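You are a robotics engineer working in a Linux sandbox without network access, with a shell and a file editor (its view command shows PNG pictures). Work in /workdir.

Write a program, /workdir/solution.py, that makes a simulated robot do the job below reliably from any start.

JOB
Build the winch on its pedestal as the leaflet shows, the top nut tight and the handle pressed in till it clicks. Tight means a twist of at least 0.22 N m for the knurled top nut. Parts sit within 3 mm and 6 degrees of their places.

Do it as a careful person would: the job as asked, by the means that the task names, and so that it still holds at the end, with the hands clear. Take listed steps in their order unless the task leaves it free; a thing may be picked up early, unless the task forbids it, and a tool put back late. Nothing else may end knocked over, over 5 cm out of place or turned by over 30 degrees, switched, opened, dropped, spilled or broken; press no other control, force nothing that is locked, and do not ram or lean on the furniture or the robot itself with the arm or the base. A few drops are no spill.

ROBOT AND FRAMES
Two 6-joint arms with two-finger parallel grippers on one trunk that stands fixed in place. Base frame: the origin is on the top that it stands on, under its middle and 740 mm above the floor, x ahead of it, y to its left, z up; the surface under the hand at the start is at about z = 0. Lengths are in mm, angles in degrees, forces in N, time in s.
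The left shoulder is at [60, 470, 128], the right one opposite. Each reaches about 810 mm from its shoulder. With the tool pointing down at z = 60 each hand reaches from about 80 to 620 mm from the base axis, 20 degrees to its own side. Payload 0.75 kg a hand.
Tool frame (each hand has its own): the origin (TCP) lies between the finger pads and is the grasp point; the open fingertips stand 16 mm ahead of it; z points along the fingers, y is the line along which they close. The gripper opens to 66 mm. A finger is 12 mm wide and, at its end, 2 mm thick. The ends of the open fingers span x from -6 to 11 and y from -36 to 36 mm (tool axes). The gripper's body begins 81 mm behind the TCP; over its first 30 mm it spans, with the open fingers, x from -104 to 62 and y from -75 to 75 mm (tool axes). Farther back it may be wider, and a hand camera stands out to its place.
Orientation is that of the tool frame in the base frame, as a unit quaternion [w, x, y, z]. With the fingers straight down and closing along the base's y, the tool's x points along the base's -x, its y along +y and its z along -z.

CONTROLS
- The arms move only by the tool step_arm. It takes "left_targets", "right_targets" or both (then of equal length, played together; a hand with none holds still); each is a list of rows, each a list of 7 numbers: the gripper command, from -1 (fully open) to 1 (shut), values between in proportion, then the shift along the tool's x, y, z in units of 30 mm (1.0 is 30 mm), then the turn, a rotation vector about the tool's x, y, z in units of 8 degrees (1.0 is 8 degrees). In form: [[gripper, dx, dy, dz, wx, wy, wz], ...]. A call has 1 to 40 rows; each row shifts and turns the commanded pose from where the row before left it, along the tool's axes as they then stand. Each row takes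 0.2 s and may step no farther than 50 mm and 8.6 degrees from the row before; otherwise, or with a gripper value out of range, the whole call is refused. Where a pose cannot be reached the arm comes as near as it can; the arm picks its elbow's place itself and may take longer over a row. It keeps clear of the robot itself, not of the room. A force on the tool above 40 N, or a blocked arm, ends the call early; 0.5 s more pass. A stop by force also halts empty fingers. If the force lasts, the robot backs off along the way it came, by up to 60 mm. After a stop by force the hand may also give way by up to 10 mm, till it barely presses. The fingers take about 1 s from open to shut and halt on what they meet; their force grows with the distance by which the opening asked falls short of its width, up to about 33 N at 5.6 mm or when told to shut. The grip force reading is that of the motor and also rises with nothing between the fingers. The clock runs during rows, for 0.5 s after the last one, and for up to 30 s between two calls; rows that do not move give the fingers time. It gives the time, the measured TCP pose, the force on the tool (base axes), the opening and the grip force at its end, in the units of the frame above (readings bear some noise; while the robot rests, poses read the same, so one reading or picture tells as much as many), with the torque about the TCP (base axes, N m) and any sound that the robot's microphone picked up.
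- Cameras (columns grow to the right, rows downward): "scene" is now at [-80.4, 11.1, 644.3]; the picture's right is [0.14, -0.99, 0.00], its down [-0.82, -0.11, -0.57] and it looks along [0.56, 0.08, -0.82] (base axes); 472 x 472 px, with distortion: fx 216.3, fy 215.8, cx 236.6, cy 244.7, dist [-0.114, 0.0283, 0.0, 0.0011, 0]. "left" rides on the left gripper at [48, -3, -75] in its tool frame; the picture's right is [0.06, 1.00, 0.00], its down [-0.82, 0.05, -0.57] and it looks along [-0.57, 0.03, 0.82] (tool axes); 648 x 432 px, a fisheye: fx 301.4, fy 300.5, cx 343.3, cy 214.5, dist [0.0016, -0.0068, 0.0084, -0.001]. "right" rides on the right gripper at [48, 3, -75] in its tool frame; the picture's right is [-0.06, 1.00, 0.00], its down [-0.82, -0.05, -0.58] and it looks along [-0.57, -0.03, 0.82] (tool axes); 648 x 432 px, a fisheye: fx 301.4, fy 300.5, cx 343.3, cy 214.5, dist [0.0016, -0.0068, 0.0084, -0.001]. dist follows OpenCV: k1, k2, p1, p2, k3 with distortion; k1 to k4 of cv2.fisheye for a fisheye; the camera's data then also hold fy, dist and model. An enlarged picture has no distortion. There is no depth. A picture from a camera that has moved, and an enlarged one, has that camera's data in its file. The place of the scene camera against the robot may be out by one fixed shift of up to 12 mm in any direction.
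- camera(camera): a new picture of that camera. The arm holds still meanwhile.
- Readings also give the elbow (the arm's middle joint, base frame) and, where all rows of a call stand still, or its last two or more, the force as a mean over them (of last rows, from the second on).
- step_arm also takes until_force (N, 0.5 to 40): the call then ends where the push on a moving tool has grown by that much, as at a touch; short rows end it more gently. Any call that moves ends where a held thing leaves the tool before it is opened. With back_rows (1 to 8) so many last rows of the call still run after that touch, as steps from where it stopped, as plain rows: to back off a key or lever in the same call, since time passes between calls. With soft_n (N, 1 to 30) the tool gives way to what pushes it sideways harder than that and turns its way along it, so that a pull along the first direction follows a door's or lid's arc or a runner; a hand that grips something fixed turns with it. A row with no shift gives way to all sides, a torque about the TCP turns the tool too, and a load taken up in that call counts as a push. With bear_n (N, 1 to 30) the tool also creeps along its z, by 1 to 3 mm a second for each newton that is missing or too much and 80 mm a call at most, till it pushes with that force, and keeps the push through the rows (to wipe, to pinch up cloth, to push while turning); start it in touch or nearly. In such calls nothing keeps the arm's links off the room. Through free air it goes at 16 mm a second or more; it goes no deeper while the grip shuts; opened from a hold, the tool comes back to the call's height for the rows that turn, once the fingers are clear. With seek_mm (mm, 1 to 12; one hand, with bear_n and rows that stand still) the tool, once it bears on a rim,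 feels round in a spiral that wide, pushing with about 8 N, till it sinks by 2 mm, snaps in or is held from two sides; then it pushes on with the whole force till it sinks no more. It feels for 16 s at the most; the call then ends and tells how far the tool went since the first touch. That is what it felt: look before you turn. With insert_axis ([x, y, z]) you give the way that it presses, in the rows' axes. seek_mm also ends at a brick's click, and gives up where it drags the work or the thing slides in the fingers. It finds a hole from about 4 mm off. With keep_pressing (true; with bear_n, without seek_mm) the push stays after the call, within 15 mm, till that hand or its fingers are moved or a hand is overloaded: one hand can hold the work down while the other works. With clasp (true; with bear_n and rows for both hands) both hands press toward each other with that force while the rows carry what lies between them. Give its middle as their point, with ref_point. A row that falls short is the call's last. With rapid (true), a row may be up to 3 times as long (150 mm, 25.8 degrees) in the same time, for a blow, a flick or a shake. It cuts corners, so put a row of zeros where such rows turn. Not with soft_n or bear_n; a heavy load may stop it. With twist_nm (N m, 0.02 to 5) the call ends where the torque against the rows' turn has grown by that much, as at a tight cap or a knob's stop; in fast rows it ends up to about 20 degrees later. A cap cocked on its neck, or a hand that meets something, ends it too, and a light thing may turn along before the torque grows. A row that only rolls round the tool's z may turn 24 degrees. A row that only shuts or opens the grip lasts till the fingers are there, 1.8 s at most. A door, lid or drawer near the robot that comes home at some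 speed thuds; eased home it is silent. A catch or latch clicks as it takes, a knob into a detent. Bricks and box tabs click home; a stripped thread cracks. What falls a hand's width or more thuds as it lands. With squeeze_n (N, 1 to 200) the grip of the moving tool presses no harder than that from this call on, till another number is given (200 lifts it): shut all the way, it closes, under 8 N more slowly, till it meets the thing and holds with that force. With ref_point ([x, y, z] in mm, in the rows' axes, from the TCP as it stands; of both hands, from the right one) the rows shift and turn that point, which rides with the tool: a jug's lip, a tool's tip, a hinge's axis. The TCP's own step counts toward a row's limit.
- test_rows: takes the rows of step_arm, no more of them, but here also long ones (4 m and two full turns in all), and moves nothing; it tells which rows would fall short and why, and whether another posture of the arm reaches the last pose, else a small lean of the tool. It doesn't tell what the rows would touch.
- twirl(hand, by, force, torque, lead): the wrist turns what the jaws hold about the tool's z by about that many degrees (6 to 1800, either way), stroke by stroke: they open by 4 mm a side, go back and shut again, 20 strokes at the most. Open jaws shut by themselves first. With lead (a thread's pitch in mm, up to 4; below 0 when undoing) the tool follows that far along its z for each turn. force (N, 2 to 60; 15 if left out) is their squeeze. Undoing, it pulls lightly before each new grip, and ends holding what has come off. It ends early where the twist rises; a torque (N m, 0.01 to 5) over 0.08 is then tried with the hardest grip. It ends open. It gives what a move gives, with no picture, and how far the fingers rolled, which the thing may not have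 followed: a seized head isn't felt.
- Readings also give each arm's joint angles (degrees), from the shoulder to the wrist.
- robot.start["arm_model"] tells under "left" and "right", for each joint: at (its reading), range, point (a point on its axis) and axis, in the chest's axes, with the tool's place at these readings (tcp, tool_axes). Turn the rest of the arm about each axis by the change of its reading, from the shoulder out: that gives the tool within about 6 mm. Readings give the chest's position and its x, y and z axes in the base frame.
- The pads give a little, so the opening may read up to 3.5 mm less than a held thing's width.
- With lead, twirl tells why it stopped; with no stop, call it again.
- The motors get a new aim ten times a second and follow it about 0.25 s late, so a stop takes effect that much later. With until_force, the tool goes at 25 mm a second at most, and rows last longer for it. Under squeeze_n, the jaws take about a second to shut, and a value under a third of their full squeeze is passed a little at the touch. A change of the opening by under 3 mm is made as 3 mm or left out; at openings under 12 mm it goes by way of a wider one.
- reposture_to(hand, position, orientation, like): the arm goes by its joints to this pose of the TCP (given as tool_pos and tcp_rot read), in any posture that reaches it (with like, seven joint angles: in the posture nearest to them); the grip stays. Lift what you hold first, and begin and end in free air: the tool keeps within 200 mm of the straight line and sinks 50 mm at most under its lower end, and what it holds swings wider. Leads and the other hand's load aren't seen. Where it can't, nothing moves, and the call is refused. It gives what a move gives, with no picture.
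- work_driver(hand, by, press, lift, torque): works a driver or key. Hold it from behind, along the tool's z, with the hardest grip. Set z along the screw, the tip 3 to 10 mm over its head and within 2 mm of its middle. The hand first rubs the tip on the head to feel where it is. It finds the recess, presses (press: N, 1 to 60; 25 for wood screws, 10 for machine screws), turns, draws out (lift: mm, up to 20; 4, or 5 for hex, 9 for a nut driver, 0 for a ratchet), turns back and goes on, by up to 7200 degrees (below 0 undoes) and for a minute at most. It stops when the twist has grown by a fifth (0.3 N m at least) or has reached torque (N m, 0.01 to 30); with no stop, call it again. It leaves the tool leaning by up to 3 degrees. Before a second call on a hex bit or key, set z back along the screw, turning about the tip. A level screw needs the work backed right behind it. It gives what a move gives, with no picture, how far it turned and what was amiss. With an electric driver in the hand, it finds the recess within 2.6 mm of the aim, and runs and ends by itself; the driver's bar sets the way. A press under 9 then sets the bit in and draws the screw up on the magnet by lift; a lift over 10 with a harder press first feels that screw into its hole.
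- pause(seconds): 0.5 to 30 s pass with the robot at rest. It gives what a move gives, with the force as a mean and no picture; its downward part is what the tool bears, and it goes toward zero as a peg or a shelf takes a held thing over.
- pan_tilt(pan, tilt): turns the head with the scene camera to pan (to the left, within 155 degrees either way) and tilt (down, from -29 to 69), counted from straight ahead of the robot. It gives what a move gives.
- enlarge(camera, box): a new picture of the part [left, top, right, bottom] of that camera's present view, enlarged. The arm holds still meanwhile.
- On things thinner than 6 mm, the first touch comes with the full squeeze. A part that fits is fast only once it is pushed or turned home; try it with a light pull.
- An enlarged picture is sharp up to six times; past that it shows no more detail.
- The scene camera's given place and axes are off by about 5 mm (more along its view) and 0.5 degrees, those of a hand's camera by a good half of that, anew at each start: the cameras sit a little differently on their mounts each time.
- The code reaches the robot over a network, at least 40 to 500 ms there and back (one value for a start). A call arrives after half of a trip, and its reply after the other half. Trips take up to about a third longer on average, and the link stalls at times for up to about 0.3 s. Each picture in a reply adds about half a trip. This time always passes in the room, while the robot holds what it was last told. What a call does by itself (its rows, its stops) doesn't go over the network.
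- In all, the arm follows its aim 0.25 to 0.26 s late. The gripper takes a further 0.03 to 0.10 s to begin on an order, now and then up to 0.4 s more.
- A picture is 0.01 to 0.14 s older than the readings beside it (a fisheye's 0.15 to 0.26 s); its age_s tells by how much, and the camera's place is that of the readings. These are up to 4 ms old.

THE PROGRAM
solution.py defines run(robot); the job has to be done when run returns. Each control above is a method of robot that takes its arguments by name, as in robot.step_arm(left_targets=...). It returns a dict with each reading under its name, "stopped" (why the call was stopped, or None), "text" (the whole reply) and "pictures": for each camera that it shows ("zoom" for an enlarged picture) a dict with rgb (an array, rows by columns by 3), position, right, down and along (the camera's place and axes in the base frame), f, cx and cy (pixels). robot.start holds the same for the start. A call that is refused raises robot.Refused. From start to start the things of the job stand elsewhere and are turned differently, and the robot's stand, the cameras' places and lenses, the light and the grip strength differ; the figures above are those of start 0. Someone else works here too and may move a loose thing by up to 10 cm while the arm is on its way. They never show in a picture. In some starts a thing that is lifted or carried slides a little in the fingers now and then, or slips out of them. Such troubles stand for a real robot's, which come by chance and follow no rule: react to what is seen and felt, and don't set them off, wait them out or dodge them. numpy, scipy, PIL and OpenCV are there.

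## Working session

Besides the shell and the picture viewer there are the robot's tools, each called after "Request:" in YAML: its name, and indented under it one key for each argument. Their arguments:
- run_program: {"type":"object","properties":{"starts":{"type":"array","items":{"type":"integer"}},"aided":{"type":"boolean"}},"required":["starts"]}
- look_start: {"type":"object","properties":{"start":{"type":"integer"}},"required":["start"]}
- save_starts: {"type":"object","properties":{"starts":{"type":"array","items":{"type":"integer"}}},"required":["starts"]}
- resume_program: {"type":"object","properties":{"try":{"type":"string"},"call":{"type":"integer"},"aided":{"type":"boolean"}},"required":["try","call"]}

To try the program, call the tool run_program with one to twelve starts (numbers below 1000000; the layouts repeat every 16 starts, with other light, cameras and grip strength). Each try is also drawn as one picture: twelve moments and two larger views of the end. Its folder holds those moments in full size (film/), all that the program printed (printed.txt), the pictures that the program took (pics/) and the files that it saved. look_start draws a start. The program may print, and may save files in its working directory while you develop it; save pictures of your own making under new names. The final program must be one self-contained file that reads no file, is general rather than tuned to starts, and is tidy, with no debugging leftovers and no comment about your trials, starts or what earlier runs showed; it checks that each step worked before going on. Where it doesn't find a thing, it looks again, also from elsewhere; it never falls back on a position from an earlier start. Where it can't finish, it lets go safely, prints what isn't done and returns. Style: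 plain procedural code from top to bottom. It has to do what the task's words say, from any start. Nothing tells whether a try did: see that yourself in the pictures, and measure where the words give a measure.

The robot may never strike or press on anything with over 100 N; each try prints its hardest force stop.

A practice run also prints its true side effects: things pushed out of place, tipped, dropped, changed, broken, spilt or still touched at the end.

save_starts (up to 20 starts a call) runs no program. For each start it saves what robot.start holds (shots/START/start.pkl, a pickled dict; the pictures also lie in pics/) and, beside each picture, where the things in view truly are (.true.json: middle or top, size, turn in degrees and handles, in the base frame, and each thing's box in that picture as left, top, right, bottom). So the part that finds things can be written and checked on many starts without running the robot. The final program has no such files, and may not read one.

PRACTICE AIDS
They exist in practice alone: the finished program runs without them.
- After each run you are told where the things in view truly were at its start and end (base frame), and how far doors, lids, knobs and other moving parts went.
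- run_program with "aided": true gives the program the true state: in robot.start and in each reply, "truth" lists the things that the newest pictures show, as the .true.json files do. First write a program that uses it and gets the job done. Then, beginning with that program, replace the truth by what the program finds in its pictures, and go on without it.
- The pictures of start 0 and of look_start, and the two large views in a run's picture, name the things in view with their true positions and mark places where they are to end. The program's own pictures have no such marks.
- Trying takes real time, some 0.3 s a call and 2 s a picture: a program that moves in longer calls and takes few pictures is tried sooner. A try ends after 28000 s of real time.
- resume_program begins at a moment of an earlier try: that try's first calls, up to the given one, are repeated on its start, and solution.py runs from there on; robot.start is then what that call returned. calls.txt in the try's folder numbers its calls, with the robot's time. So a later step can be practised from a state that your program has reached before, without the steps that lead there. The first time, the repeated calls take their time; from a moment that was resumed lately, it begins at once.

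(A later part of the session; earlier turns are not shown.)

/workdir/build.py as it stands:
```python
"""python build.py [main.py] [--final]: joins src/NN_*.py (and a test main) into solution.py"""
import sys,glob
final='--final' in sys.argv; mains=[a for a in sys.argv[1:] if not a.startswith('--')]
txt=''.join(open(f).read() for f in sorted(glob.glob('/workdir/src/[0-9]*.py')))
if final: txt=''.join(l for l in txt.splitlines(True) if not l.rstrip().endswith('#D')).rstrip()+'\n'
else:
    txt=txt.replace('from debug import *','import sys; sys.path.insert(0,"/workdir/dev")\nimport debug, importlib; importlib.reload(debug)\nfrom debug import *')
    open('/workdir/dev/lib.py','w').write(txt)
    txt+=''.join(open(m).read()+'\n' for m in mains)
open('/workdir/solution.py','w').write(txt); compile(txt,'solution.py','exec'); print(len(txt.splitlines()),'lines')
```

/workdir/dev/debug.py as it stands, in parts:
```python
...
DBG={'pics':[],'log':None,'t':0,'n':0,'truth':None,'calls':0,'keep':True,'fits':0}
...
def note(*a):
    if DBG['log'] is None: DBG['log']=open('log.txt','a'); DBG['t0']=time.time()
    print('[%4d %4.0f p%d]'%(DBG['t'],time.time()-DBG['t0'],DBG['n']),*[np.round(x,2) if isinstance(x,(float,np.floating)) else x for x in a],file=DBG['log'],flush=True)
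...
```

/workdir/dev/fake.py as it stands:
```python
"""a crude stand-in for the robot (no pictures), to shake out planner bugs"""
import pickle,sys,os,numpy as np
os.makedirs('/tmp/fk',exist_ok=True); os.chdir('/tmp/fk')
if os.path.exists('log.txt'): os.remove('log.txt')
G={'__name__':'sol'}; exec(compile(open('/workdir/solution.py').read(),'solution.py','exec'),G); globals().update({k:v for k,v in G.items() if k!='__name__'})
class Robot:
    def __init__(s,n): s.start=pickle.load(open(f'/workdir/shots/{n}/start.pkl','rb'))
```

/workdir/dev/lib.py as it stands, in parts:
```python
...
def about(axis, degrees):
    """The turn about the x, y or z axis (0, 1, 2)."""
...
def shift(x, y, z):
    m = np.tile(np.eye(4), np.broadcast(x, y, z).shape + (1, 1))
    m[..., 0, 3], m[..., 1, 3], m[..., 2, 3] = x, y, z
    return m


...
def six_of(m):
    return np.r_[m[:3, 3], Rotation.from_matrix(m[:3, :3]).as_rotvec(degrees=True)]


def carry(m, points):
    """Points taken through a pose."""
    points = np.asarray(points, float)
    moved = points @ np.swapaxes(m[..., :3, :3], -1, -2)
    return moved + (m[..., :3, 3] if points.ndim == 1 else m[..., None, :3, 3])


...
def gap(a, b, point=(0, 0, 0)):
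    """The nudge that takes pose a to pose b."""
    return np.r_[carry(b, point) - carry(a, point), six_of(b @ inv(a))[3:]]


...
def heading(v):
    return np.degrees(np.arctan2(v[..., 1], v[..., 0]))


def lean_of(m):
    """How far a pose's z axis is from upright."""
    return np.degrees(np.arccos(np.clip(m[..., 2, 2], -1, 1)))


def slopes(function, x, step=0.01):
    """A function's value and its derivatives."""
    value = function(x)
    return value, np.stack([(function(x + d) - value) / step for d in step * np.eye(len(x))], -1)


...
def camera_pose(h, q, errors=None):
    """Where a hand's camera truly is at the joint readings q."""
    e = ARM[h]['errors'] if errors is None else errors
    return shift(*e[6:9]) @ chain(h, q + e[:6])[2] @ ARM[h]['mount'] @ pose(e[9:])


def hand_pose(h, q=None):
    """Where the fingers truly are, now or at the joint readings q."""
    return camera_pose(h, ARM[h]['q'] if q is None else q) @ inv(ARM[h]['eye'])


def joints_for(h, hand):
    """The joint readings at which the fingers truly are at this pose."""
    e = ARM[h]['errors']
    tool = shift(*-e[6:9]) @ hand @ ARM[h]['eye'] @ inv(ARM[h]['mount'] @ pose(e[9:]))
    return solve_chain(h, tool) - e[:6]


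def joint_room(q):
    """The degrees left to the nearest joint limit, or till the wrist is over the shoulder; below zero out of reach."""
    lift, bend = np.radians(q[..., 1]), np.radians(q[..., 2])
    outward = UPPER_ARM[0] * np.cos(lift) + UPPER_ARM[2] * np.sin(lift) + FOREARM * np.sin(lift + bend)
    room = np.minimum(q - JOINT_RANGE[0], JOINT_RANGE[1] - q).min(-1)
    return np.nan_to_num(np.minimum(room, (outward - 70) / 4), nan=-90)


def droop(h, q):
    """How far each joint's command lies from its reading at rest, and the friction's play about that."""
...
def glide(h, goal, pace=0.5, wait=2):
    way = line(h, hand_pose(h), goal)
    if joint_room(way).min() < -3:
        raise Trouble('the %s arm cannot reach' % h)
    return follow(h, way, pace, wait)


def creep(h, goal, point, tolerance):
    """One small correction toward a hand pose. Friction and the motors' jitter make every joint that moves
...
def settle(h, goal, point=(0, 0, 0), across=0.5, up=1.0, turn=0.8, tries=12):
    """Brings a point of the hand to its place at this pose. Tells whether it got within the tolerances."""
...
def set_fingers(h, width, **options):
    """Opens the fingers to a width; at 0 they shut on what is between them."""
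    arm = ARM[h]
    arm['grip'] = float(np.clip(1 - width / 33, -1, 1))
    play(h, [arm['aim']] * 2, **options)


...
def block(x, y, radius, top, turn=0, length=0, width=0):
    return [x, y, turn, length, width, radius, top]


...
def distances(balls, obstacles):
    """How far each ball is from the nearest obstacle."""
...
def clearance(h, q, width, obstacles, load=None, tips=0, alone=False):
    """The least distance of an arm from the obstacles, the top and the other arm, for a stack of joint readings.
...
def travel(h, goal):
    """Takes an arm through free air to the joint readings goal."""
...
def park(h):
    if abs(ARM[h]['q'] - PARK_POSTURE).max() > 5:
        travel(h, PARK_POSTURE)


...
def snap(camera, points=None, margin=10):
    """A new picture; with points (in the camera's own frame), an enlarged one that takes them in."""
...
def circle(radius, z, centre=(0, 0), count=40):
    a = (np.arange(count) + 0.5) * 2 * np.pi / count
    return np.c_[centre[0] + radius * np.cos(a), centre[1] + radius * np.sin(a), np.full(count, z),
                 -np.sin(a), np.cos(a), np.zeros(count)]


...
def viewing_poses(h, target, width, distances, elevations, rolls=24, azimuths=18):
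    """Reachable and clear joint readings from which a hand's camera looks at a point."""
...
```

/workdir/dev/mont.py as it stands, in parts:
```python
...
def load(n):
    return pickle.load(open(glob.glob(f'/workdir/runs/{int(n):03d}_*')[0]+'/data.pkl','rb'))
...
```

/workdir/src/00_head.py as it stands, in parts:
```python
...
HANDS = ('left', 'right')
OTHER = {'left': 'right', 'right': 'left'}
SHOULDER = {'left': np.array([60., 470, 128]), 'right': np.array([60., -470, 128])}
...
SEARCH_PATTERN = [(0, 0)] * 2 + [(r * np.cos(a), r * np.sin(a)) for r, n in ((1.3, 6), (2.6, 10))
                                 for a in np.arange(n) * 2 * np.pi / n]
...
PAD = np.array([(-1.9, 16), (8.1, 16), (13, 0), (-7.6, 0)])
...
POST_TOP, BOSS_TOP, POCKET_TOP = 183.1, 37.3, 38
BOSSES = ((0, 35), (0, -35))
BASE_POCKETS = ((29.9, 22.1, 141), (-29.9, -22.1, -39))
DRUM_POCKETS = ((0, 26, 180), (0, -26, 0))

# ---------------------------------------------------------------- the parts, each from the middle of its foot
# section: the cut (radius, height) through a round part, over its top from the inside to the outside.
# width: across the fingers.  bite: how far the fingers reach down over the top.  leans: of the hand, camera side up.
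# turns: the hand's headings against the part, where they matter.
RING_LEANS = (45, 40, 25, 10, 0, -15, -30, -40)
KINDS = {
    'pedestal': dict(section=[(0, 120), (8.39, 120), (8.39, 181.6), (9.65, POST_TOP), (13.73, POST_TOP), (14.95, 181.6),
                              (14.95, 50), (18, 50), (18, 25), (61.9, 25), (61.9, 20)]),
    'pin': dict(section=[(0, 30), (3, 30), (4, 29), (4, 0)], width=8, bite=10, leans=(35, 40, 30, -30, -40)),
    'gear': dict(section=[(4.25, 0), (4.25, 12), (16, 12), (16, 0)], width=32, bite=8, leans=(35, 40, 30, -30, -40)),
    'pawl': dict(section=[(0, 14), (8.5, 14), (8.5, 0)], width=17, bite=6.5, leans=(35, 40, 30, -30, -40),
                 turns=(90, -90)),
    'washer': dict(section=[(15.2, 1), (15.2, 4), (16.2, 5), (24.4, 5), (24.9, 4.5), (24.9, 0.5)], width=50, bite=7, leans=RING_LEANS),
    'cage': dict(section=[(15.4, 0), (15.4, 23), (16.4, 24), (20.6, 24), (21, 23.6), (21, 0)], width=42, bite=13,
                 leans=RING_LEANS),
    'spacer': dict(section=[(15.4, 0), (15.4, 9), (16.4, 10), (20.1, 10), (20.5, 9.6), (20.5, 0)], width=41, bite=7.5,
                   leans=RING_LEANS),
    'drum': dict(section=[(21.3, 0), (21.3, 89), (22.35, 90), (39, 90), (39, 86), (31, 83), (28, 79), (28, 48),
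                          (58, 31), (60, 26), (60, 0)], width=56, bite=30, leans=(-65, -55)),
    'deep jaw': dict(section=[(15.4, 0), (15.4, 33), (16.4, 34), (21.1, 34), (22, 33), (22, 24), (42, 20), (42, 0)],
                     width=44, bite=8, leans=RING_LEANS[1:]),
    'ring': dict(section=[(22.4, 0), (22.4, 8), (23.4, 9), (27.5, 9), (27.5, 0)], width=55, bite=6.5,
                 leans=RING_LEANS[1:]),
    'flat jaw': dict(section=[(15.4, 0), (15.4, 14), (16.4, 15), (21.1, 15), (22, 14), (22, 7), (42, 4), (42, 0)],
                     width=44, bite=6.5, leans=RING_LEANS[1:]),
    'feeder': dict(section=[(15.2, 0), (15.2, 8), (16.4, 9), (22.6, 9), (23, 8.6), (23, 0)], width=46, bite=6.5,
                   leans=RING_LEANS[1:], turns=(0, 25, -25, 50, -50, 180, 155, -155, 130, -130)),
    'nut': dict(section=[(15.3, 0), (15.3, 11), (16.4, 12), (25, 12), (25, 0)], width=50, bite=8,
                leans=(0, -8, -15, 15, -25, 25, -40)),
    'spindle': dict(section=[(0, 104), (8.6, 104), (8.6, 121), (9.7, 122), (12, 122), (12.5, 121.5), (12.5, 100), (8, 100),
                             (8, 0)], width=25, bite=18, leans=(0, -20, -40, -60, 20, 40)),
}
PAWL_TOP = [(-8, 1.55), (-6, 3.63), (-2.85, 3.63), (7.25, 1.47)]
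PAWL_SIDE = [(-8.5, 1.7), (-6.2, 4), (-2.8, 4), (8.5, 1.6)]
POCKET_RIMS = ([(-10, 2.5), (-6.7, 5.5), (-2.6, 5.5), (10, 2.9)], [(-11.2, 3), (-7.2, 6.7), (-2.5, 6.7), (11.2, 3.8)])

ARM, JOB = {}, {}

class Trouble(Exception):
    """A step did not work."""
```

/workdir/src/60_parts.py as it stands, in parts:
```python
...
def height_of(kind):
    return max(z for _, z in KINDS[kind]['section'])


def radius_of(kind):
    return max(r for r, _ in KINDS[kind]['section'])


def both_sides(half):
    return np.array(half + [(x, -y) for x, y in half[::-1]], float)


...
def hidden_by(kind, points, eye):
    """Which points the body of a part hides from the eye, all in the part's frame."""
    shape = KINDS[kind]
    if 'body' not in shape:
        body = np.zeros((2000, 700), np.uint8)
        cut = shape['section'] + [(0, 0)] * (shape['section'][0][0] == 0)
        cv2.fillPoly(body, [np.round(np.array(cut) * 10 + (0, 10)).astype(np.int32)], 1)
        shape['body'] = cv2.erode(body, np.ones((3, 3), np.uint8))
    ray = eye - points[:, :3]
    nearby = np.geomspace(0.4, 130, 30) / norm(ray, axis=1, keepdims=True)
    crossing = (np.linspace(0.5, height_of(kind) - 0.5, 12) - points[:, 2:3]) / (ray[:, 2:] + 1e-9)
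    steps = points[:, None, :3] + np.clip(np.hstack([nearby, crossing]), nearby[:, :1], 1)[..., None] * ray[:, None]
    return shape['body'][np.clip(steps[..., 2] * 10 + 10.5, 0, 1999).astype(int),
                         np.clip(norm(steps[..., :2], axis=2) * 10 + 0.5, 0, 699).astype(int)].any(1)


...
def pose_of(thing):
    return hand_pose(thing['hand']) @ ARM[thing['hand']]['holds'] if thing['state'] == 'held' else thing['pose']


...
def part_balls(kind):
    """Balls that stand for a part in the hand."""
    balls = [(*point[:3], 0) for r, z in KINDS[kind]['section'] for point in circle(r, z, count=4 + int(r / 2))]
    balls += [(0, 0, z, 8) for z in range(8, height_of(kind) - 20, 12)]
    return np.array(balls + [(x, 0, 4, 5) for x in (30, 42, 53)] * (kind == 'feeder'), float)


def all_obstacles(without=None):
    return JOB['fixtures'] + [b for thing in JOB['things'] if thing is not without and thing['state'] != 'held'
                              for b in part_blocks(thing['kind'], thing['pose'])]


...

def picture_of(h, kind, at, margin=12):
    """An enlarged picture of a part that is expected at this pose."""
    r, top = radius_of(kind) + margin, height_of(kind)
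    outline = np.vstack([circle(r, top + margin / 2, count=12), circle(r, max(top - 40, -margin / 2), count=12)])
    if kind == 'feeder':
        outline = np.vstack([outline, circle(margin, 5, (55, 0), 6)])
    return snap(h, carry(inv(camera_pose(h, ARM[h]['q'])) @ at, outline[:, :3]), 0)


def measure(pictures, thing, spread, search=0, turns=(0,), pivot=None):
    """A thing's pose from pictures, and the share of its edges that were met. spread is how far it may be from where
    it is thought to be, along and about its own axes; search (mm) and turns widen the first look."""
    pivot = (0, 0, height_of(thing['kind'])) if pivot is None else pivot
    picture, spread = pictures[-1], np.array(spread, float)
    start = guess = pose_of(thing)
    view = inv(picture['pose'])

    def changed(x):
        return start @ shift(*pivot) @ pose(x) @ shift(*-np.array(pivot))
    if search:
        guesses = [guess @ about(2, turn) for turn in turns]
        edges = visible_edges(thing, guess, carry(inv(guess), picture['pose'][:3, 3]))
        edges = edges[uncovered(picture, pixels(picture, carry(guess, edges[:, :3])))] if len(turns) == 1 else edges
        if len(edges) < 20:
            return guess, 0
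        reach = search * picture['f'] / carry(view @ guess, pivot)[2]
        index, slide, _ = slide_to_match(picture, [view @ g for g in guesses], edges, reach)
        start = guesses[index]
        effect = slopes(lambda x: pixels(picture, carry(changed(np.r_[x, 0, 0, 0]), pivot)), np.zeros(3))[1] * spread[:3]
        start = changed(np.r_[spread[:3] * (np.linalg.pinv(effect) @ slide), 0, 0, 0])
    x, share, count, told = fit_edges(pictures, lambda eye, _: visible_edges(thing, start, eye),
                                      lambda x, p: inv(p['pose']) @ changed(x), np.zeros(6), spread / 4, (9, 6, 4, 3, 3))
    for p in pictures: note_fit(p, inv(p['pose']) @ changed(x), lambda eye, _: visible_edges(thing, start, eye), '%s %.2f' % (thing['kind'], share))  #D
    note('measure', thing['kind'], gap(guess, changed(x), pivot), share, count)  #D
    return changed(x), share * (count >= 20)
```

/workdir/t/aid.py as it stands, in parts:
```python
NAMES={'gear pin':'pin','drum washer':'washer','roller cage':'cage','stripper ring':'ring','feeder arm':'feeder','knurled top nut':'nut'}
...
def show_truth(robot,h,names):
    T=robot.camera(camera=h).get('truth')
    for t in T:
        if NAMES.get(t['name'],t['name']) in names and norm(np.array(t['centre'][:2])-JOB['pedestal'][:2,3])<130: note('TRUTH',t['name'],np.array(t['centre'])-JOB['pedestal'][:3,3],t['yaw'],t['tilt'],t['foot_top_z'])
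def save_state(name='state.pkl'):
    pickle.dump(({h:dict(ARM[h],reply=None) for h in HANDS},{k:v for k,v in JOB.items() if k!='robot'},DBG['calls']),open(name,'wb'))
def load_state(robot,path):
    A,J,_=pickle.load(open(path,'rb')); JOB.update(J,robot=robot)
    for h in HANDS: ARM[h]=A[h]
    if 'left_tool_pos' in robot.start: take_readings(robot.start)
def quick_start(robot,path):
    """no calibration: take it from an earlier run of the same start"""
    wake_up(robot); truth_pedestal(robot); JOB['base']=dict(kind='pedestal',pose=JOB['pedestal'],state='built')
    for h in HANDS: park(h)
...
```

View /workdir/v/a.png

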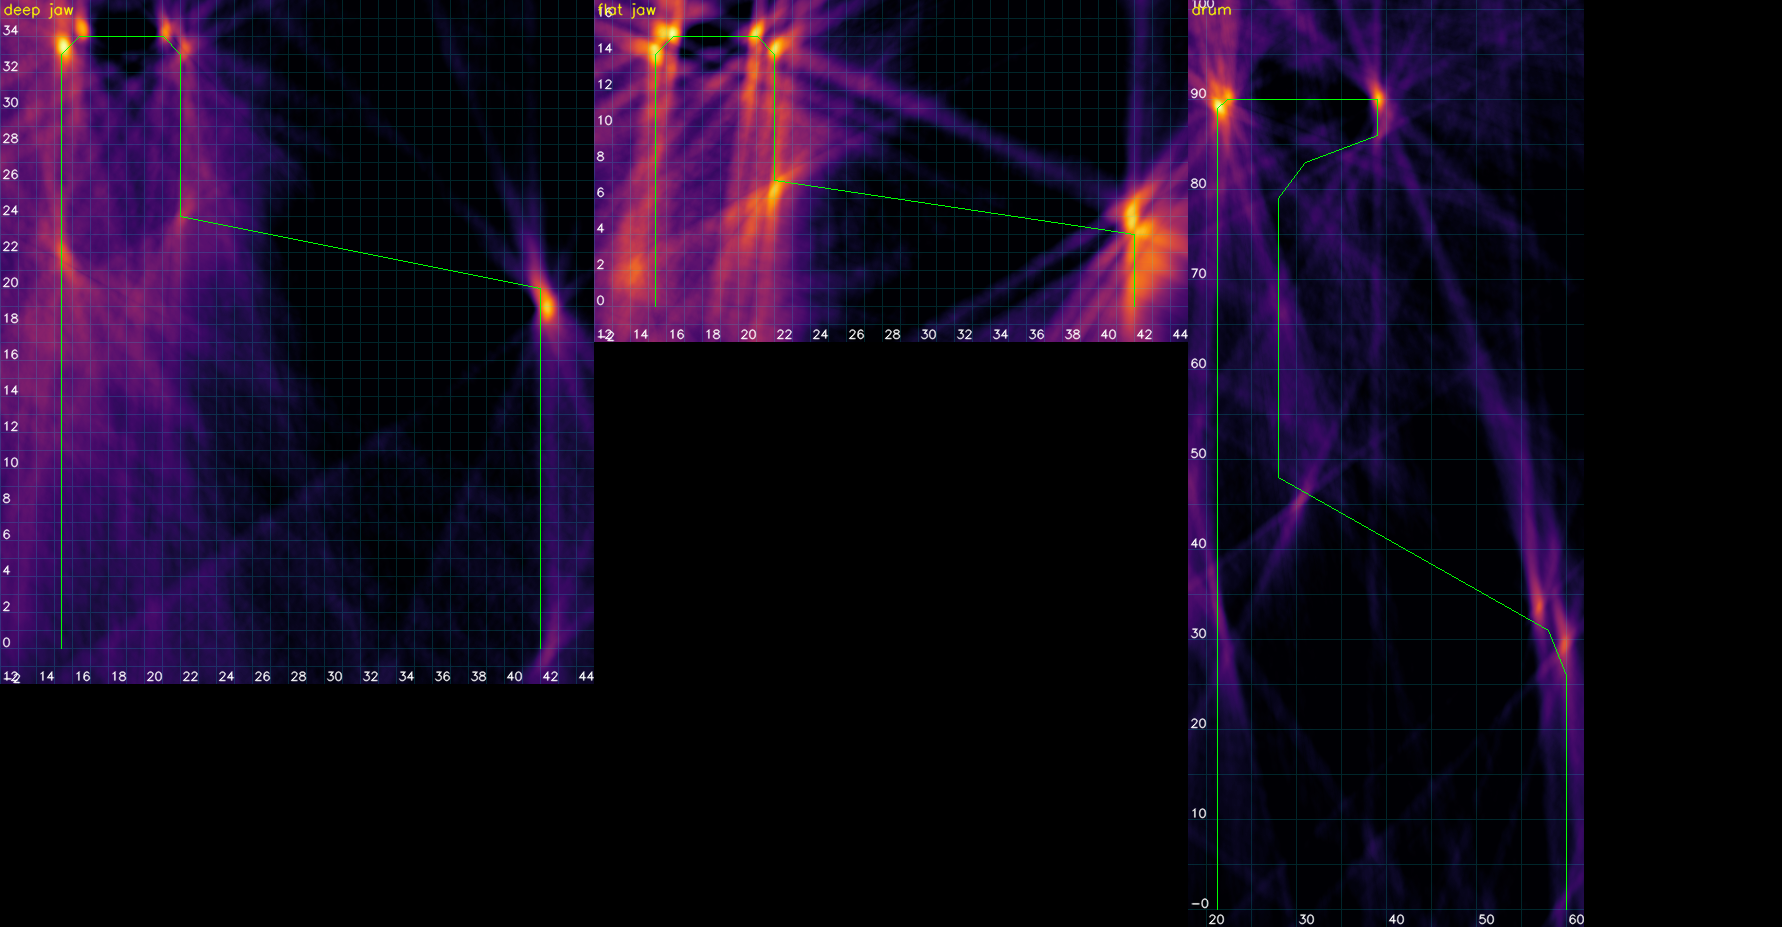

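```bash
cd /workdir && python - <<'E'
s=open('src/00_head.py').read()
a=s.index('# ---------------------------------------------------------------- the parts, each'); b=s.index('PAWL_TOP =')
s=s[:a]+'''# ---------------------------------------------------------------- the parts, each from the middle of its foot
# section: the cut (radius, height) through a round part, over its top from the inside to the outside.
# width: across the fingers.  bite: how far the fingers reach down over the top.  leans: of the hand, camera side up.
# turns: the hand's headings against the part.  alike: the turn after which the part looks the same (0: any).
SMALL_LEANS = (35, 40, 30, -30, -40)
RING_LEANS = (40, 25, 10, 0, -15, -30, -40)
KINDS = {
    'pedestal': dict(section=[(0, 120), (8.39, 120), (8.39, 181.6), (9.65, POST_TOP), (13.73, POST_TOP), (14.95, 181.6),
                              (14.95, 50), (18, 50), (18, 25), (61.9, 25), (61.9, 20)], alike=180),
    'pin': dict(section=[(0, 30), (3, 30), (4, 29), (4, 1)], width=8, bite=10, leans=SMALL_LEANS),
    'gear': dict(section=[(4.25, 0), (4.25, 12), (16, 12), (16, 0)], width=31.5, bite=8, leans=SMALL_LEANS,
                 turns=(11.25,), alike=22.5),
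    'pawl': dict(section=[(0, 14), (8.5, 14), (8.5, 0)], width=17, bite=6.5, leans=SMALL_LEANS, turns=(90, -90), alike=360),
    'washer': dict(section=[(15.25, 1), (15.25, 4), (16.25, 5), (24.45, 5), (24.95, 4.5), (24.95, 0.5)], width=50, bite=7,
                   leans=(45,) + RING_LEANS),
    'cage': dict(section=[(15.35, 1), (15.35, 23), (16.35, 24), (20.5, 24), (21, 23.5), (21, 0.5)], width=42, bite=13,
                 leans=(45,) + RING_LEANS),
    'spacer': dict(section=[(15.3, 1), (15.3, 9), (16.3, 10), (19.95, 10), (20.45, 9.5), (20.45, 0.5)], width=41, bite=7,
                   leans=(45,) + RING_LEANS),
    'drum': dict(section=[(21.3, 31), (21.3, 89), (22.3, 90), (39, 90), (39, 86), (31, 83), (28, 79), (28, 48), (30, 45),
                          (57, 33.5), (59.9, 29.5), (59.9, 0)], width=56, bite=30, leans=(-65, -55),
                 turns=range(0, 180, 15), alike=180),
    'deep jaw': dict(section=[(15.3, 22), (15.3, 33), (16.3, 34), (21, 34), (22, 33), (22, 24), (42, 19), (42, 0)],
                     width=44, bite=7.5, leans=RING_LEANS),
    'ring': dict(section=[(22.3, 1), (22.3, 8), (23.3, 9), (26.95, 9), (27.45, 8.5), (27.45, 0.5)], width=55, bite=6.5,
                 leans=RING_LEANS),
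    'flat jaw': dict(section=[(15.3, 1), (15.3, 14), (16.3, 15), (21, 15), (22, 14), (22, 6.3), (42, 4.5), (42, 1)],
                     width=44, bite=6.5, leans=RING_LEANS),
    'feeder': dict(section=[(15.25, 1), (15.25, 8), (16.25, 9), (22.45, 9), (22.95, 8.5), (22.95, 0.5)], width=46, bite=6.5,
                   leans=RING_LEANS, turns=(0, 25, -25, 50, -50, 180, 155, -155, 130, -130), alike=360),
    'nut': dict(section=[(15.3, 1), (15.3, 11), (16.3, 12), (24.45, 12), (25, 11.5), (25, 0.5)], width=50.5, bite=8,
                leans=(0, -8, -15, 15, -25, 25, -40)),
    'spindle': dict(section=[(0, 104), (8.6, 104), (8.6, 121), (9.6, 122), (11.95, 122), (12.45, 121.5), (12.45, 100),
                             (8, 100), (8, 1)], width=25, bite=18, leans=(20, 0, -20, 40, -40, -60)),
}
'''+s[b:]
s=s.replace("ARM, JOB = {}, {}",'''# ---------------------------------------------------------------- the leaflet's steps
# The part, what carries it, its seat there (x, y, z, turn), and the heights over the seat at which it is clear of
# the work, at which its close fit begins, and at which it may be let go.
DROPS = (2, 10, 20, 35, 50)
STEPS = [dict(zip(('kind', 'on', 'seat', 'clear', 'entry', 'release'), row)) for row in [
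    *[('pin', 'pedestal', (x, y, 25, 0), 12.3, 12.3, (1,)) for x, y in BOSSES],
    *[('gear', 'pedestal', (x, y, BOSS_TOP, 0), 17.7, 17.7, (1,)) for x, y in BOSSES],
    *[('pawl', 'pedestal', (x, y, POCKET_TOP - 5, turn), 5, 5, (1,)) for x, y, turn in BASE_POCKETS],
    *[(kind, 'pedestal', (0, 0, z, 0), POST_TOP - z, POST_TOP - z, DROPS)
      for kind, z in (('washer', 50), ('cage', 55), ('spacer', 79), ('cage', 89))],
    ('drum', 'pedestal', (0, 0, 26, 90), 157, 57, (1,)),
    *[('pawl', 'drum', (x, y, 94, turn), 5, 5, (1,)) for x, y, turn in DRUM_POCKETS],
    ('deep jaw', 'pedestal', (0, 0, 116, 0), 67, 46, DROPS[:2]),
    ('ring', 'pedestal', (0, 0, 140, 0), 43, 10, (2, 5)),
    ('flat jaw', 'pedestal', (0, 0, 150, 0), 33, 33, (1,)),
    ('feeder', 'pedestal', (0, 0, 165, 180), 18, 18, (1,)),
    ('nut', 'pedestal', (0, 0, 180, 0), 3, 3, (0,)),
    ('spindle', 'pedestal', (0, 0, 83, 0), 100, 100, (1,)),
]]

ARM, JOB = {}, {}''')
open('src/00_head.py','w').write(s)

s=open('src/60_parts.py').read()
s=s.replace("def both_sides(half):",'''def like_turns(kind, step=15):
    """The turns after which a part looks the same."""
    return np.arange(0, 360, KINDS[kind].get('alike') or step)


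def both_sides(half):''')
a=s.index('def picture_of'); b=s.index('def measure(')
s=s[:a]+'''def picture_of(h, thing, margin=12):
    """An enlarged picture of a thing where it is thought to be."""
    r, top = radius_of(thing['kind']) + margin, height_of(thing['kind'])
    outline = np.vstack([circle(r, top + margin / 2, count=12), circle(r, max(top - 40, -margin / 2), count=12)])
    if thing['kind'] == 'feeder':
        outline = np.vstack([outline, circle(margin, 5, (55, 0), 6)])
    return snap(h, carry(inv(camera_pose(h, ARM[h]['q'])) @ pose_of(thing), outline[:, :3]), 0)


'''+s[b:]
s=s.replace("cut = shape['section'] + [(0, 0)] * (shape['section'][0][0] == 0)","cut = shape['section'] + [(0, 0)] * (shape['section'][0][0] == 0)\n        cut += [(cut[-1][0] - 3, 0), (cut[-1][0] - 8, cut[0][1] - 4)] * (kind in ('drum', 'deep jaw'))")
open('src/60_parts.py','w').write(s)
E
cat > src/70_plan.py <<'E'
# ---------------------------------------------------------------- choosing grips

def grip_pose(kind, lean, turn):
    """The hand's pose in a part's frame: the camera side toward the heading turn, the fingers leaning that way, and
    the middle of as much pad as reaches over the part on the part's axis."""
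    hand = about(1, -lean) @ about(0, 180)
    if kind == 'drum':
        return about(2, turn) @ shift(0, 0, 66) @ hand @ shift(-3, 0, -7)
    u, v = (w.ravel() for w in np.meshgrid(np.linspace(0, 1, 21), np.linspace(0, 1, 33)))
    pad = np.c_[(1 - u) * (1 - v), u * (1 - v), u * v, (1 - u) * v] @ PAD
    pad = carry(hand, np.insert(pad, 1, 0, axis=1))
    lowest, bite = pad[:, 2].min(), KINDS[kind]['bite']
    middle = np.average(pad[:, 0], weights=(pad[:, 2] < lowest + bite) * (1 - v))
    return about(2, turn) @ shift(-middle, 0, height_of(kind) - bite - lowest) @ hand


def grips_for(kind, more_leans=()):
    """The grips on a kind of part, each with how much less it is liked than the first."""
    leans = list(dict.fromkeys(KINDS[kind]['leans'] + more_leans))
    return [(grip_pose(kind, lean, turn), 0.5 * leans.index(lean)) for lean in leans for turn in KINDS[kind].get('turns', (0,))]


def opening_for(kind):
    return min(KINDS[kind]['width'] + 11, 66)


def backed_off(kind, hand, distance):
    """A gripping pose drawn back along the way by which the fingers come and go."""
    if kind == 'drum':
        return hand @ shift(0, 0, -1.5 * distance)
    return shift(0, 0, distance) @ hand


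def ease(h, hands, width, obstacles):
    """How well an arm does at each row of hand poses: the clearance and the joints' room, or far below zero."""
    q = joints_for(h, hands)
    room = np.minimum(joint_room(q), (q[..., 2] - 22) / 2).min(1)
    score = np.full(len(q), -99.0)
    ok = np.nan_to_num(room, nan=-1) > 2
    if ok.any():
        clear = clearance(h, q[ok].reshape(-1, 6), width, obstacles, tips=4, alone=True).reshape(ok.sum(), -1).min(1)
        score[ok] = np.where(clear > 4, np.minimum(clear, 12) + 0.25 * np.minimum(room[ok], 20), clear - 50)
    return score


def pick_option(h, thing, at, grip):
    """The best way to take a part that lies at this pose with a given grip: the score, and the turn about its own
    axis that it has to be given in thought."""
    kind = thing['kind']
    spins = like_turns(kind, 10)
    hands = at @ about(2, spins) @ grip
    way = [backed_off(kind, hands, d) for d in (0, 15, 35)] + [shift(0, 0, lift_for(kind)) @ hands]
    score = ease(h, np.stack(way, 1), opening_for(kind), all_obstacles(thing))
    return score.max(), spins[score.argmax()]


def lift_for(kind):
    return 55 if kind == 'spindle' else 25


def seat_of(step):
    x, y, z, turn = step['seat']
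    return carrier_of(step)['pose'] @ shift(x, y, z) @ about(2, turn)


def carrier_of(step):
    return next(thing for thing in [JOB['base']] + JOB['things'] if thing['kind'] == step['on'])


def place_option(h, thing, step, grip):
    """The best way to put a part in with a given grip: the score, the turn on its seat, and how high to let go."""
    kind = thing['kind']
    obstacles = all_obstacles(thing)
    spins = like_turns(kind)
    hands = seat_of(step) @ about(2, spins) @ grip
    score, release = np.full(len(hands), -99.0), np.zeros(len(hands))
    for height in step['release']:
        todo = np.flatnonzero(score < 0)
        if len(todo):
            way = [shift(0, 0, z) @ hands[todo] for z in np.linspace(height, step['clear'] + 14, 2 + int(step['clear'] / 30))]
            way.append(backed_off(kind, way[0], 25))
            score[todo] = ease(h, np.stack(way, 1), KINDS[kind]['width'] + 6, obstacles)
            release[todo] = height
    score = np.where(score > 0, np.maximum(score - 0.2 * release, 0.1), score)
    return score.max(), spins[score.argmax()], release[score.argmax()]


def place_options(thing, step):
    """All the ways in which a hand can put a part in."""
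    options = []
    for h in HANDS:
        for grip, dislike in grips_for(thing['kind']):
            score, spin, release = place_option(h, thing, step, grip)
            if score > 0:
                options.append(dict(score=score - dislike, hand=h, grip=grip, seat_spin=spin, release=release))
    return options


def direct_plan(thing, at, places):
    """The best way to take a part from this pose and put it in with one and the same grip."""
    plans = []
    for place in places:
        score, spin = pick_option(place['hand'], thing, at, place['grip'])
        if score > 0:
            plans.append(dict(place, score=place['score'] + score, spin=spin))
    return max(plans, key=lambda plan: plan['score'], default=None)


def relay_plan(thing, places):
    """A way to set a part down where a hand can take it again and put it in."""
    kind = thing['kind']
    takings = []
    for h in HANDS:
        options = [(*pick_option(h, thing, thing['pose'], grip), grip)
                   for grip, _ in grips_for(kind, () if kind == 'drum' else (0, -15, 15, -45))]
        options = [dict(score=score - lean_of(-grip) / 20, hand=h, grip=grip, spin=spin)
                   for score, spin, grip in options if score > 0]
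        takings += sorted(options, key=lambda option: -option['score'])[:4]
    spots = np.array([(x, y, 0, 0) for x in range(140, 520, 25) for y in range(-300, 480, 25)], float)
    free = distances(spots + (0, 0, 1e4, 0), [b[:6] + [2e4] for b in all_obstacles(thing)]) - radius_of(kind)
    free = np.where(free > 80, 80, free) - 35 * (kind == 'feeder')
    merit = free - 0.25 * np.max([norm(spots[:, :2] - SHOULDER[h][:2], axis=1) for h in HANDS], 0)
    plans, tried = [], []
    for k in np.argsort(-merit):
        if free[k] < 12 or any(norm(spots[k] - other) < 45 for other in tried):
            continue
        tried.append(spots[k])
        for yaw in range(0, int(KINDS[kind].get('alike', 1)), 45):
            at = shift(*spots[k, :3]) @ about(2, yaw)
            onward = direct_plan(thing, at, places)
            for taking in takings if onward else ():
                score, spin = pick_option(taking['hand'], thing, at, taking['grip'])
                if score > 0:
                    plans.append(dict(taking, score=taking['score'] + score + onward['score'], relay=at @ about(2, spin)))
        if len(tried) >= (4 if plans else 25):
            break
    return max(plans, key=lambda plan: plan['score'], default=None)


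E
cat > src/80_handle.py <<'E'
# ---------------------------------------------------------------- taking and putting

def face(h, point, distances=(150, 190), elevations=(85, 70, 55), near=None):
    """Takes a hand to where its camera looks at a point from close by, in a posture like the one given."""
    options = viewing_poses(h, point, ARM[h]['width'], distances, elevations)
    if not len(options):
        raise Trouble('the %s camera cannot get a look' % h)
    eyes = camera_pose(h, options)[:, :3, 3] - point
    steep = eyes[:, 2] / norm(eyes, axis=1)
    near = ARM[h]['q'] if near is None else near
    travel(h, options[(abs(options - near).max(1) / 100 - 3 * steep + norm(eyes, axis=1) / 200).argmin()])


def examine(h, thing, search):
    """Measures a resting part from where the hand is. Tells whether it is there."""
    alike = KINDS[thing['kind']].get('alike', 0)
    swing = min(alike / 2, 180 if search > 5 else 12)
    found, share = measure([picture_of(h, thing, search + 4)], thing, [search, search, 3, 0.01, 0.01, 8 if alike else 0.01],
                           search, np.linspace(-swing, swing, 1 + 2 * int(swing / 3)))
    if share > 0.4:
        thing['pose'] = found
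    return share > 0.4


def hold(h, thing, holds):
    """Notes what a hand holds, and its pose in the hand's frame."""
    balls = part_balls(thing['kind'])
    ARM[h].update(holds=holds, load=np.c_[carry(holds, balls[:, :3]), balls[:, 3]])
    thing.update(state='held', hand=h)


def take(h, thing, plan):
    kind = thing['kind']

    def goal(back=0):
        return backed_off(kind, thing['pose'] @ about(2, plan['spin']) @ plan['grip'], back)
    park(OTHER[h])
    ARM[h]['grip'] = -1.0
    face(h, carry(thing['pose'], (0, 0, height_of(kind))), near=joints_for(h, goal()))
    if not examine(h, thing, 10):
        raise Trouble('the %s is not where it was' % kind)
    ARM[h]['grip'] = 1 - opening_for(kind) / 33
    travel(h, joints_for(h, goal(30)))
    if not examine(h, thing, 4):
        raise Trouble('the %s is not where it was' % kind)
    glide(h, goal(KINDS[kind]['bite'] + 5))
    settle(h, goal(KINDS[kind]['bite'] + 4), (3, 0, 14), 1.5, 2, tries=3)
    glide(h, goal(1.5))
    settle(h, goal(), (3, 0, 14), 0.7, 0.7, 1.0)
    note('at grip', *DBG['settle'])  #D
    set_fingers(h, 0)
    holds = inv(hand_pose(h)) @ thing['pose'] @ about(2, plan['spin'])
    holds = shift(0, -carry(holds, (0, 0, height_of(kind)))[1], 0) @ holds
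    note('gripped', kind, ARM[h]['width'], ARM[h]['reply'][h + '_finger_force'], six_of(plan['grip'] @ holds))  #D
    hold(h, thing, holds)
    glide(h, shift(0, 0, lift_for(kind)) @ hand_pose(h), 0.3)
    note('lifted', ARM[h]['width'])  #D


def check_hold(h, thing):
    """Measures where a part sits in the fingers now."""
    alike = KINDS[thing['kind']].get('alike', 0)
    found, share = measure([picture_of(h, thing, 6)], thing, [3, 3, 3, 3, 3, 3 if alike else 0.01], 3,
                           np.arange(-10, 12, 2.5) if thing['kind'] == 'gear' else (0,))
    if share > 0.4:
        hold(h, thing, inv(hand_pose(h)) @ found)
    return share


def sight_seat(h, step, seat):
    """A seat as this arm sees it from here, measured by the edges round about it."""
    carrier = carrier_of(step)
    point = carry(seat, (0, 0, min(step['clear'], POST_TOP - seat[2, 3])))
    around = np.vstack([circle(30, z, point[:2], 12)[:, :3] for z in (point[2] + 5, point[2] - 15)])
    picture = snap(h, carry(inv(camera_pose(h, ARM[h]['q'])), around), 0)
    found, share = measure([picture], carrier, [4, 4, 3, 0.5, 0.5, 0.5 if carrier is JOB['base'] else 4], 4,
                           pivot=carry(inv(carrier['pose']), point))
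    if share < 0.35:
        return seat
    x, y, z, turn = step['seat']
    moved = found @ inv(carrier['pose'])
    return shift(*carry(moved, point) - point) @ seat @ about(2, heading(moved[:, 0]))


def let_go(h, thing, at, extra=8):
    set_fingers(h, min(KINDS[thing['kind']]['width'] + extra, 66))
    thing.update(pose=at, state='loose')
    ARM[h]['load'] = None
    ARM[h]['sag'] = droop(h, ARM[h]['q'])[0]


def press_down(h, goal, point, tries=4):
    """Lowers the hand toward a pose, pushing no more than lightly. Returns how far short it stays."""
    arm = ARM[h]
    free = arm['sag'].copy()
    rate = slopes(lambda q: carry(hand_pose(h, q), point), arm['q'])[1]
    for attempt in range(tries):
        short = carry(hand_pose(h), point)[2] - carry(goal, point)[2]
        if short < 0.8:
            break
        creep(h, shift(0, 0, max(short - 3, 0)) @ goal, point, np.array([0.5, 0.5, 0.7, 0.8, 0.8, 0.8]))
        wound = rate @ (arm['sag'] - free)
        arm['sag'] = free + (arm['sag'] - free) * min(1, 2.5 / (norm(wound) + 1e-9))
        note('  press', gap(goal, hand_pose(h), point), wound, ARM[h]['reply'][h + '_force'])  #D
    short = carry(hand_pose(h), point)[2] - carry(goal, point)[2]
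    if short > 1.5:
        arm['sag'] = free
    return short


def slide_down(h, goal, point):
    """Lowers the hand to a pose in stages, easing it on where it sticks. Returns how far short it stays."""
    short = gap(goal, hand_pose(h), point)[2]
    while short > 5:
        stage = shift(0, 0, max(short - 15, 2)) @ goal
        glide(h, stage, 0.15)
        note('  slide', gap(stage, hand_pose(h), point), ARM[h]['reply'][h + '_force'])  #D
        if gap(stage, hand_pose(h), point)[2] > 4 and press_down(h, stage, point) > 4:
            return gap(goal, hand_pose(h), point)[2]
        short = gap(goal, hand_pose(h), point)[2]
    return press_down(h, goal, point)


def put_in(h, thing, step, plan):
    arm = ARM[h]
    seat = nominal = seat_of(step) @ about(2, plan['seat_spin'])
    entry, mouth = step['entry'], (0, 0, step['clear'] - step['entry'] if thing['kind'] != 'ring' else 0)

    def hand_at(height, aside=(0, 0)):
        return shift(*aside, height) @ seat @ inv(arm['holds'])
    travel(h, joints_for(h, hand_at(step['clear'] + 14)))
    check_hold(h, thing)
    seat = sight_seat(h, step, nominal)
    if step['clear'] > entry:
        settle(h, hand_at(step['clear'] + 10), arm['holds'][:3, 3], 1.5, 3, 1, 4)
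        slide_down(h, hand_at(entry + 6), arm['holds'][:3, 3])
    depth = max(entry - 5, plan['release'])
    for attempt, aside in enumerate(SEARCH_PATTERN):
        glide(h, hand_at(entry + 3, aside), 0.3)
        if attempt in (1, 2, 8):
            check_hold(h, thing)
            seat = sight_seat(h, step, nominal)
        point = carry(arm['holds'], mouth)
        settle(h, hand_at(entry + 2, aside), point, 0.4, 1.0, 0.7)
        note('over', *DBG['settle'])  #D
        if press_down(h, hand_at(depth, aside), point, 6) < 1.5:
            break
    else:
        raise Trouble('the %s does not go in' % thing['kind'])
    note('in at attempt', attempt)  #D
    if depth > plan['release'] + 1:
        note('slid', slide_down(h, hand_at(plan['release'], aside), point))
    let_go(h, thing, seat)
    thing['state'] = 'built'
    glide(h, backed_off(thing['kind'], hand_pose(h), 30), 0.3)


def set_down(h, thing, plan):
    arm = ARM[h]
    travel(h, joints_for(h, shift(0, 0, 15) @ plan['relay'] @ inv(arm['holds'])))
    check_hold(h, thing)
    goal = plan['relay'] @ inv(arm['holds'])
    settle(h, shift(0, 0, 5) @ goal, arm['holds'][:3, 3], 3, 1.5, 1, 5)
    press_down(h, shift(0, 0, -1) @ goal, arm['holds'][:3, 3])
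    at = pose_of(thing)
    let_go(h, thing, shift(at[0, 3], at[1, 3], 0) @ about(2, heading(at[:, 0])), 11)
    glide(h, backed_off(thing['kind'], hand_pose(h), 30), 0.3)


def fit_part(step):
    kind = step['kind']
    loose = [t for t in JOB['things'] if t['kind'] == kind and t['state'] == 'loose']
    for attempt in range(3):
        places = place_options(loose[0], step)
        plans = [(direct_plan(thing, thing['pose'], places), thing) for thing in loose]
        if not any(plan for plan, _ in plans):
            plans = [(relay_plan(thing, places), thing) for thing in loose[:1]]
        if not any(plan for plan, _ in plans):
            raise Trouble('no way to bring the %s in' % kind)
        plan, thing = max((p for p in plans if p[0]), key=lambda p: p[0]['score'])
        note_plan(thing, plan)  #D
        take(plan['hand'], thing, plan)
        if 'relay' not in plan:
            put_in(plan['hand'], thing, step, plan)
            return plan['hand'], thing
        set_down(plan['hand'], thing, plan)


E
cat >> dev/debug.py <<'E'
def note_plan(thing,plan):
    g=plan['grip']; lean=np.degrees(np.arctan2(g[2,0],-g[2,2]))
    note('PLAN',thing['kind'],thing['pose'][:3,3],plan['hand'],'lean %.0f score %.1f'%(lean,plan['score']),{k:float(v) for k,v in plan.items() if k in('spin','seat_spin','release')},plan['relay'][:2,3] if 'relay' in plan else '')
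E
cat > t/m2.py <<'E'
def refresh(robot,kind):
    """aided stand-in for re-finding"""
    for tilt,pan in ((58,0),(58,40),(58,-40)):
        robot.pan_tilt(pan=pan,tilt=tilt)
        for t in robot.camera(camera='scene')['truth']:
            if NAMES.get(t['name'],t['name'])==kind:
                th=[x for x in JOB['things'] if x['kind']==kind and x['state']=='loose'][0]
                th['pose']=shift(*t['centre'][:2],0); return
def run(robot):
    first=int(open('/workdir/t/first').read().split()[0])
    if first==0: quick_start(robot,'/workdir/runs/017_start2/state.pkl')
    else: load_state(robot,open('/workdir/t/first').read().split()[1]+'/state%d.pkl'%first)
    for i,step in list(enumerate(STEPS))[first:]:
        save_state('state%d.pkl'%i); note('STEP',i,step['kind'])
        try: h,thing=fit_part(step)
        except Trouble as e:
            if 'not where' not in str(e): raise
            note(e); refresh(robot,step['kind']); h,thing=fit_part(step)
        show_truth(robot,h,[step['kind']])
        examine(h,thing,4)
        if step['kind']=='drum': face(h,carry(thing['pose'],(0,0,99))); examine(h,thing,4)
        if step['kind']=='nut': break
    save_state('state%d.pkl'%(i+1))
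E
echo 0 > t/first
python - <<'E'
s=open('/workdir/t/aid.py').read()
s=s.replace("pickle.dump(({h:dict(ARM[h],reply=None) for h in HANDS},{k:v for k,v in JOB.items() if k!='robot'},DBG['calls']),open(name,'wb'))","pickle.dump(({h:dict(ARM[h],reply=None) for h in HANDS},{k:v for k,v in JOB.items() if k!='robot'},DBG['t']),open(name,'wb'))")
s=s.replace("norm(np.array(t['centre'][:2])-JOB['pedestal'][:2,3])<130","norm(np.array(t['centre'][:2])-JOB['pedestal'][:2,3])<100")
open('/workdir/t/aid.py','w').write(s)
E
python build.py t/aid.py t/m2.py && cat > /tmp/r2.py <<'E'
exec(open('/workdir/dev/fake.py').read())
import time
A,J,_=pickle.load(open('/workdir/runs/017_start2/state.pkl','rb')); JOB.update(J); ARM.update(A); JOB['fixtures']+=[block(60,470,90,170),block(60,-470,90,170)]
for step in STEPS:
    t=time.time(); loose=[x for x in JOB['things'] if x['kind']==step['kind'] and x['state']=='loose']
    places=place_options(loose[0],step); plans=[(direct_plan(x,x['pose'],places),x) for x in loose]
    if not any(p for p,_ in plans): plans=[(relay_plan(loose[0],places),loose[0])]
    if not any(p for p,_ in plans): print('NONE',step['kind'],len(places)); thing=loose[0]
    else:
        plan,thing=max((p for p in plans if p[0]),key=lambda p:p[0]['score']); note_plan(thing,plan); note(len(places),time.time()-t)
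    thing.update(pose=seat_of(step),state='built')
print(open('log.txt').read())
E
python /tmp/r2.py
```

```text
1424 lines
NONE pawl 0
NONE spindle 0
[   0    0 p0] PLAN pin [ 319. -367.    0.] right lean 40 score 29.9 {'seat_spin': 330.0, 'release': 1.0, 'spin': 0.0} 
[   0    0 p0] 8 0.17
[   0    0 p0] PLAN pin [545.  47.   0.] right lean 40 score 25.9 {'seat_spin': 105.0, 'release': 1.0, 'spin': 120.0} 
[   0    0 p0] 4 0.1
[   0    0 p0] PLAN gear [ 540. -288.    0.] right lean 15 score 49.3 {'spin': 157.5} [190.   0.]
[   0    0 p0] 4 0.36
[   0    1 p0] PLAN gear [ 507. -121.    0.] right lean 35 score 28.6 {'seat_spin': 90.0, 'release': 1.0, 'spin': 337.5} 
[   0    1 p0] 4 0.1
[   0    1 p0] PLAN pawl [ 250. -204.    0.] left lean -40 score 21.4 {'seat_spin': 0.0, 'release': 1.0, 'spin': 0.0} 
[   0    1 p0] 4 0.06
[   0    1 p0] PLAN pawl [ 272. -248.    0.] right lean 30 score 22.1 {'seat_spin': 0.0, 'release': 1.0, 'spin': 0.0} 
[   0    1 p0] 2 0.06
[   0    1 p0] PLAN washer [ 445. -354.   12.] right lean -40 score 24.2 {'seat_spin': 270.0, 'release': 10.0, 'spin': 180.0} 
[   0    1 p0] 10 0.65
[   0    2 p0] PLAN cage [ 139. -280.    0.] right lean -40 score 27.8 {'seat_spin': 195.0, 'release': 2.0, 'spin': 80.0} 
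[   0    2 p0] 13 0.61
[   0    2 p0] PLAN spacer [ 267. -442.    0.] right lean 40 score 22.7 {'seat_spin': 135.0, 'release': 10.0, 'spin': 260.0} 
[   0    2 p0] 13 0.33
[   0    3 p0] PLAN cage [441.  31.   0.] left lean -30 score 27.1 {'seat_spin': 120.0, 'release': 2.0, 'spin': 280.0} 
[   0    3 p0] 13 0.27
[   0    3 p0] PLAN drum [299. 147.   0.] left lean -65 score 33.8 {'seat_spin': 0.0, 'release': 1.0, 'spin': 0.0} 
[   0    3 p0] 36 0.21
[   0    3 p0] PLAN pawl [ 344. -246.    0.] right lean 35 score 26.5 {'seat_spin': 0.0, 'release': 1.0, 'spin': 0.0} 
[   0    3 p0] 10 0.11
[   0    3 p0] PLAN deep jaw [610. 273.   0.] left lean 40 score 32.7 {'seat_spin': 330.0, 'release': 2.0, 'spin': 280.0} 
[   0    3 p0] 11 0.12
[   0    3 p0] PLAN ring [ 88. 103.   0.] right lean 40 score 26.8 {'seat_spin': 0.0, 'release': 2.0, 'spin': 340.0} 
[   0    3 p0] 11 0.18
[   0    3 p0] PLAN flat jaw [146. 311.   0.] left lean 40 score 33.0 {'seat_spin': 270.0, 'release': 1.0, 'spin': 340.0} 
[   0    3 p0] 11 0.12
[   0    4 p0] PLAN feeder [131.93 -65.87   0.  ] right lean 10 score 25.1 {'seat_spin': 0.0, 'release': 1.0, 'spin': 0.0} 
[   0    4 p0] 58 0.38
[   0    4 p0] PLAN nut [317. 301.   0.] left lean -40 score 26.4 {'seat_spin': 90.0, 'release': 0.0, 'spin': 140.0} 
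[   0    4 p0] 10 0.11
```

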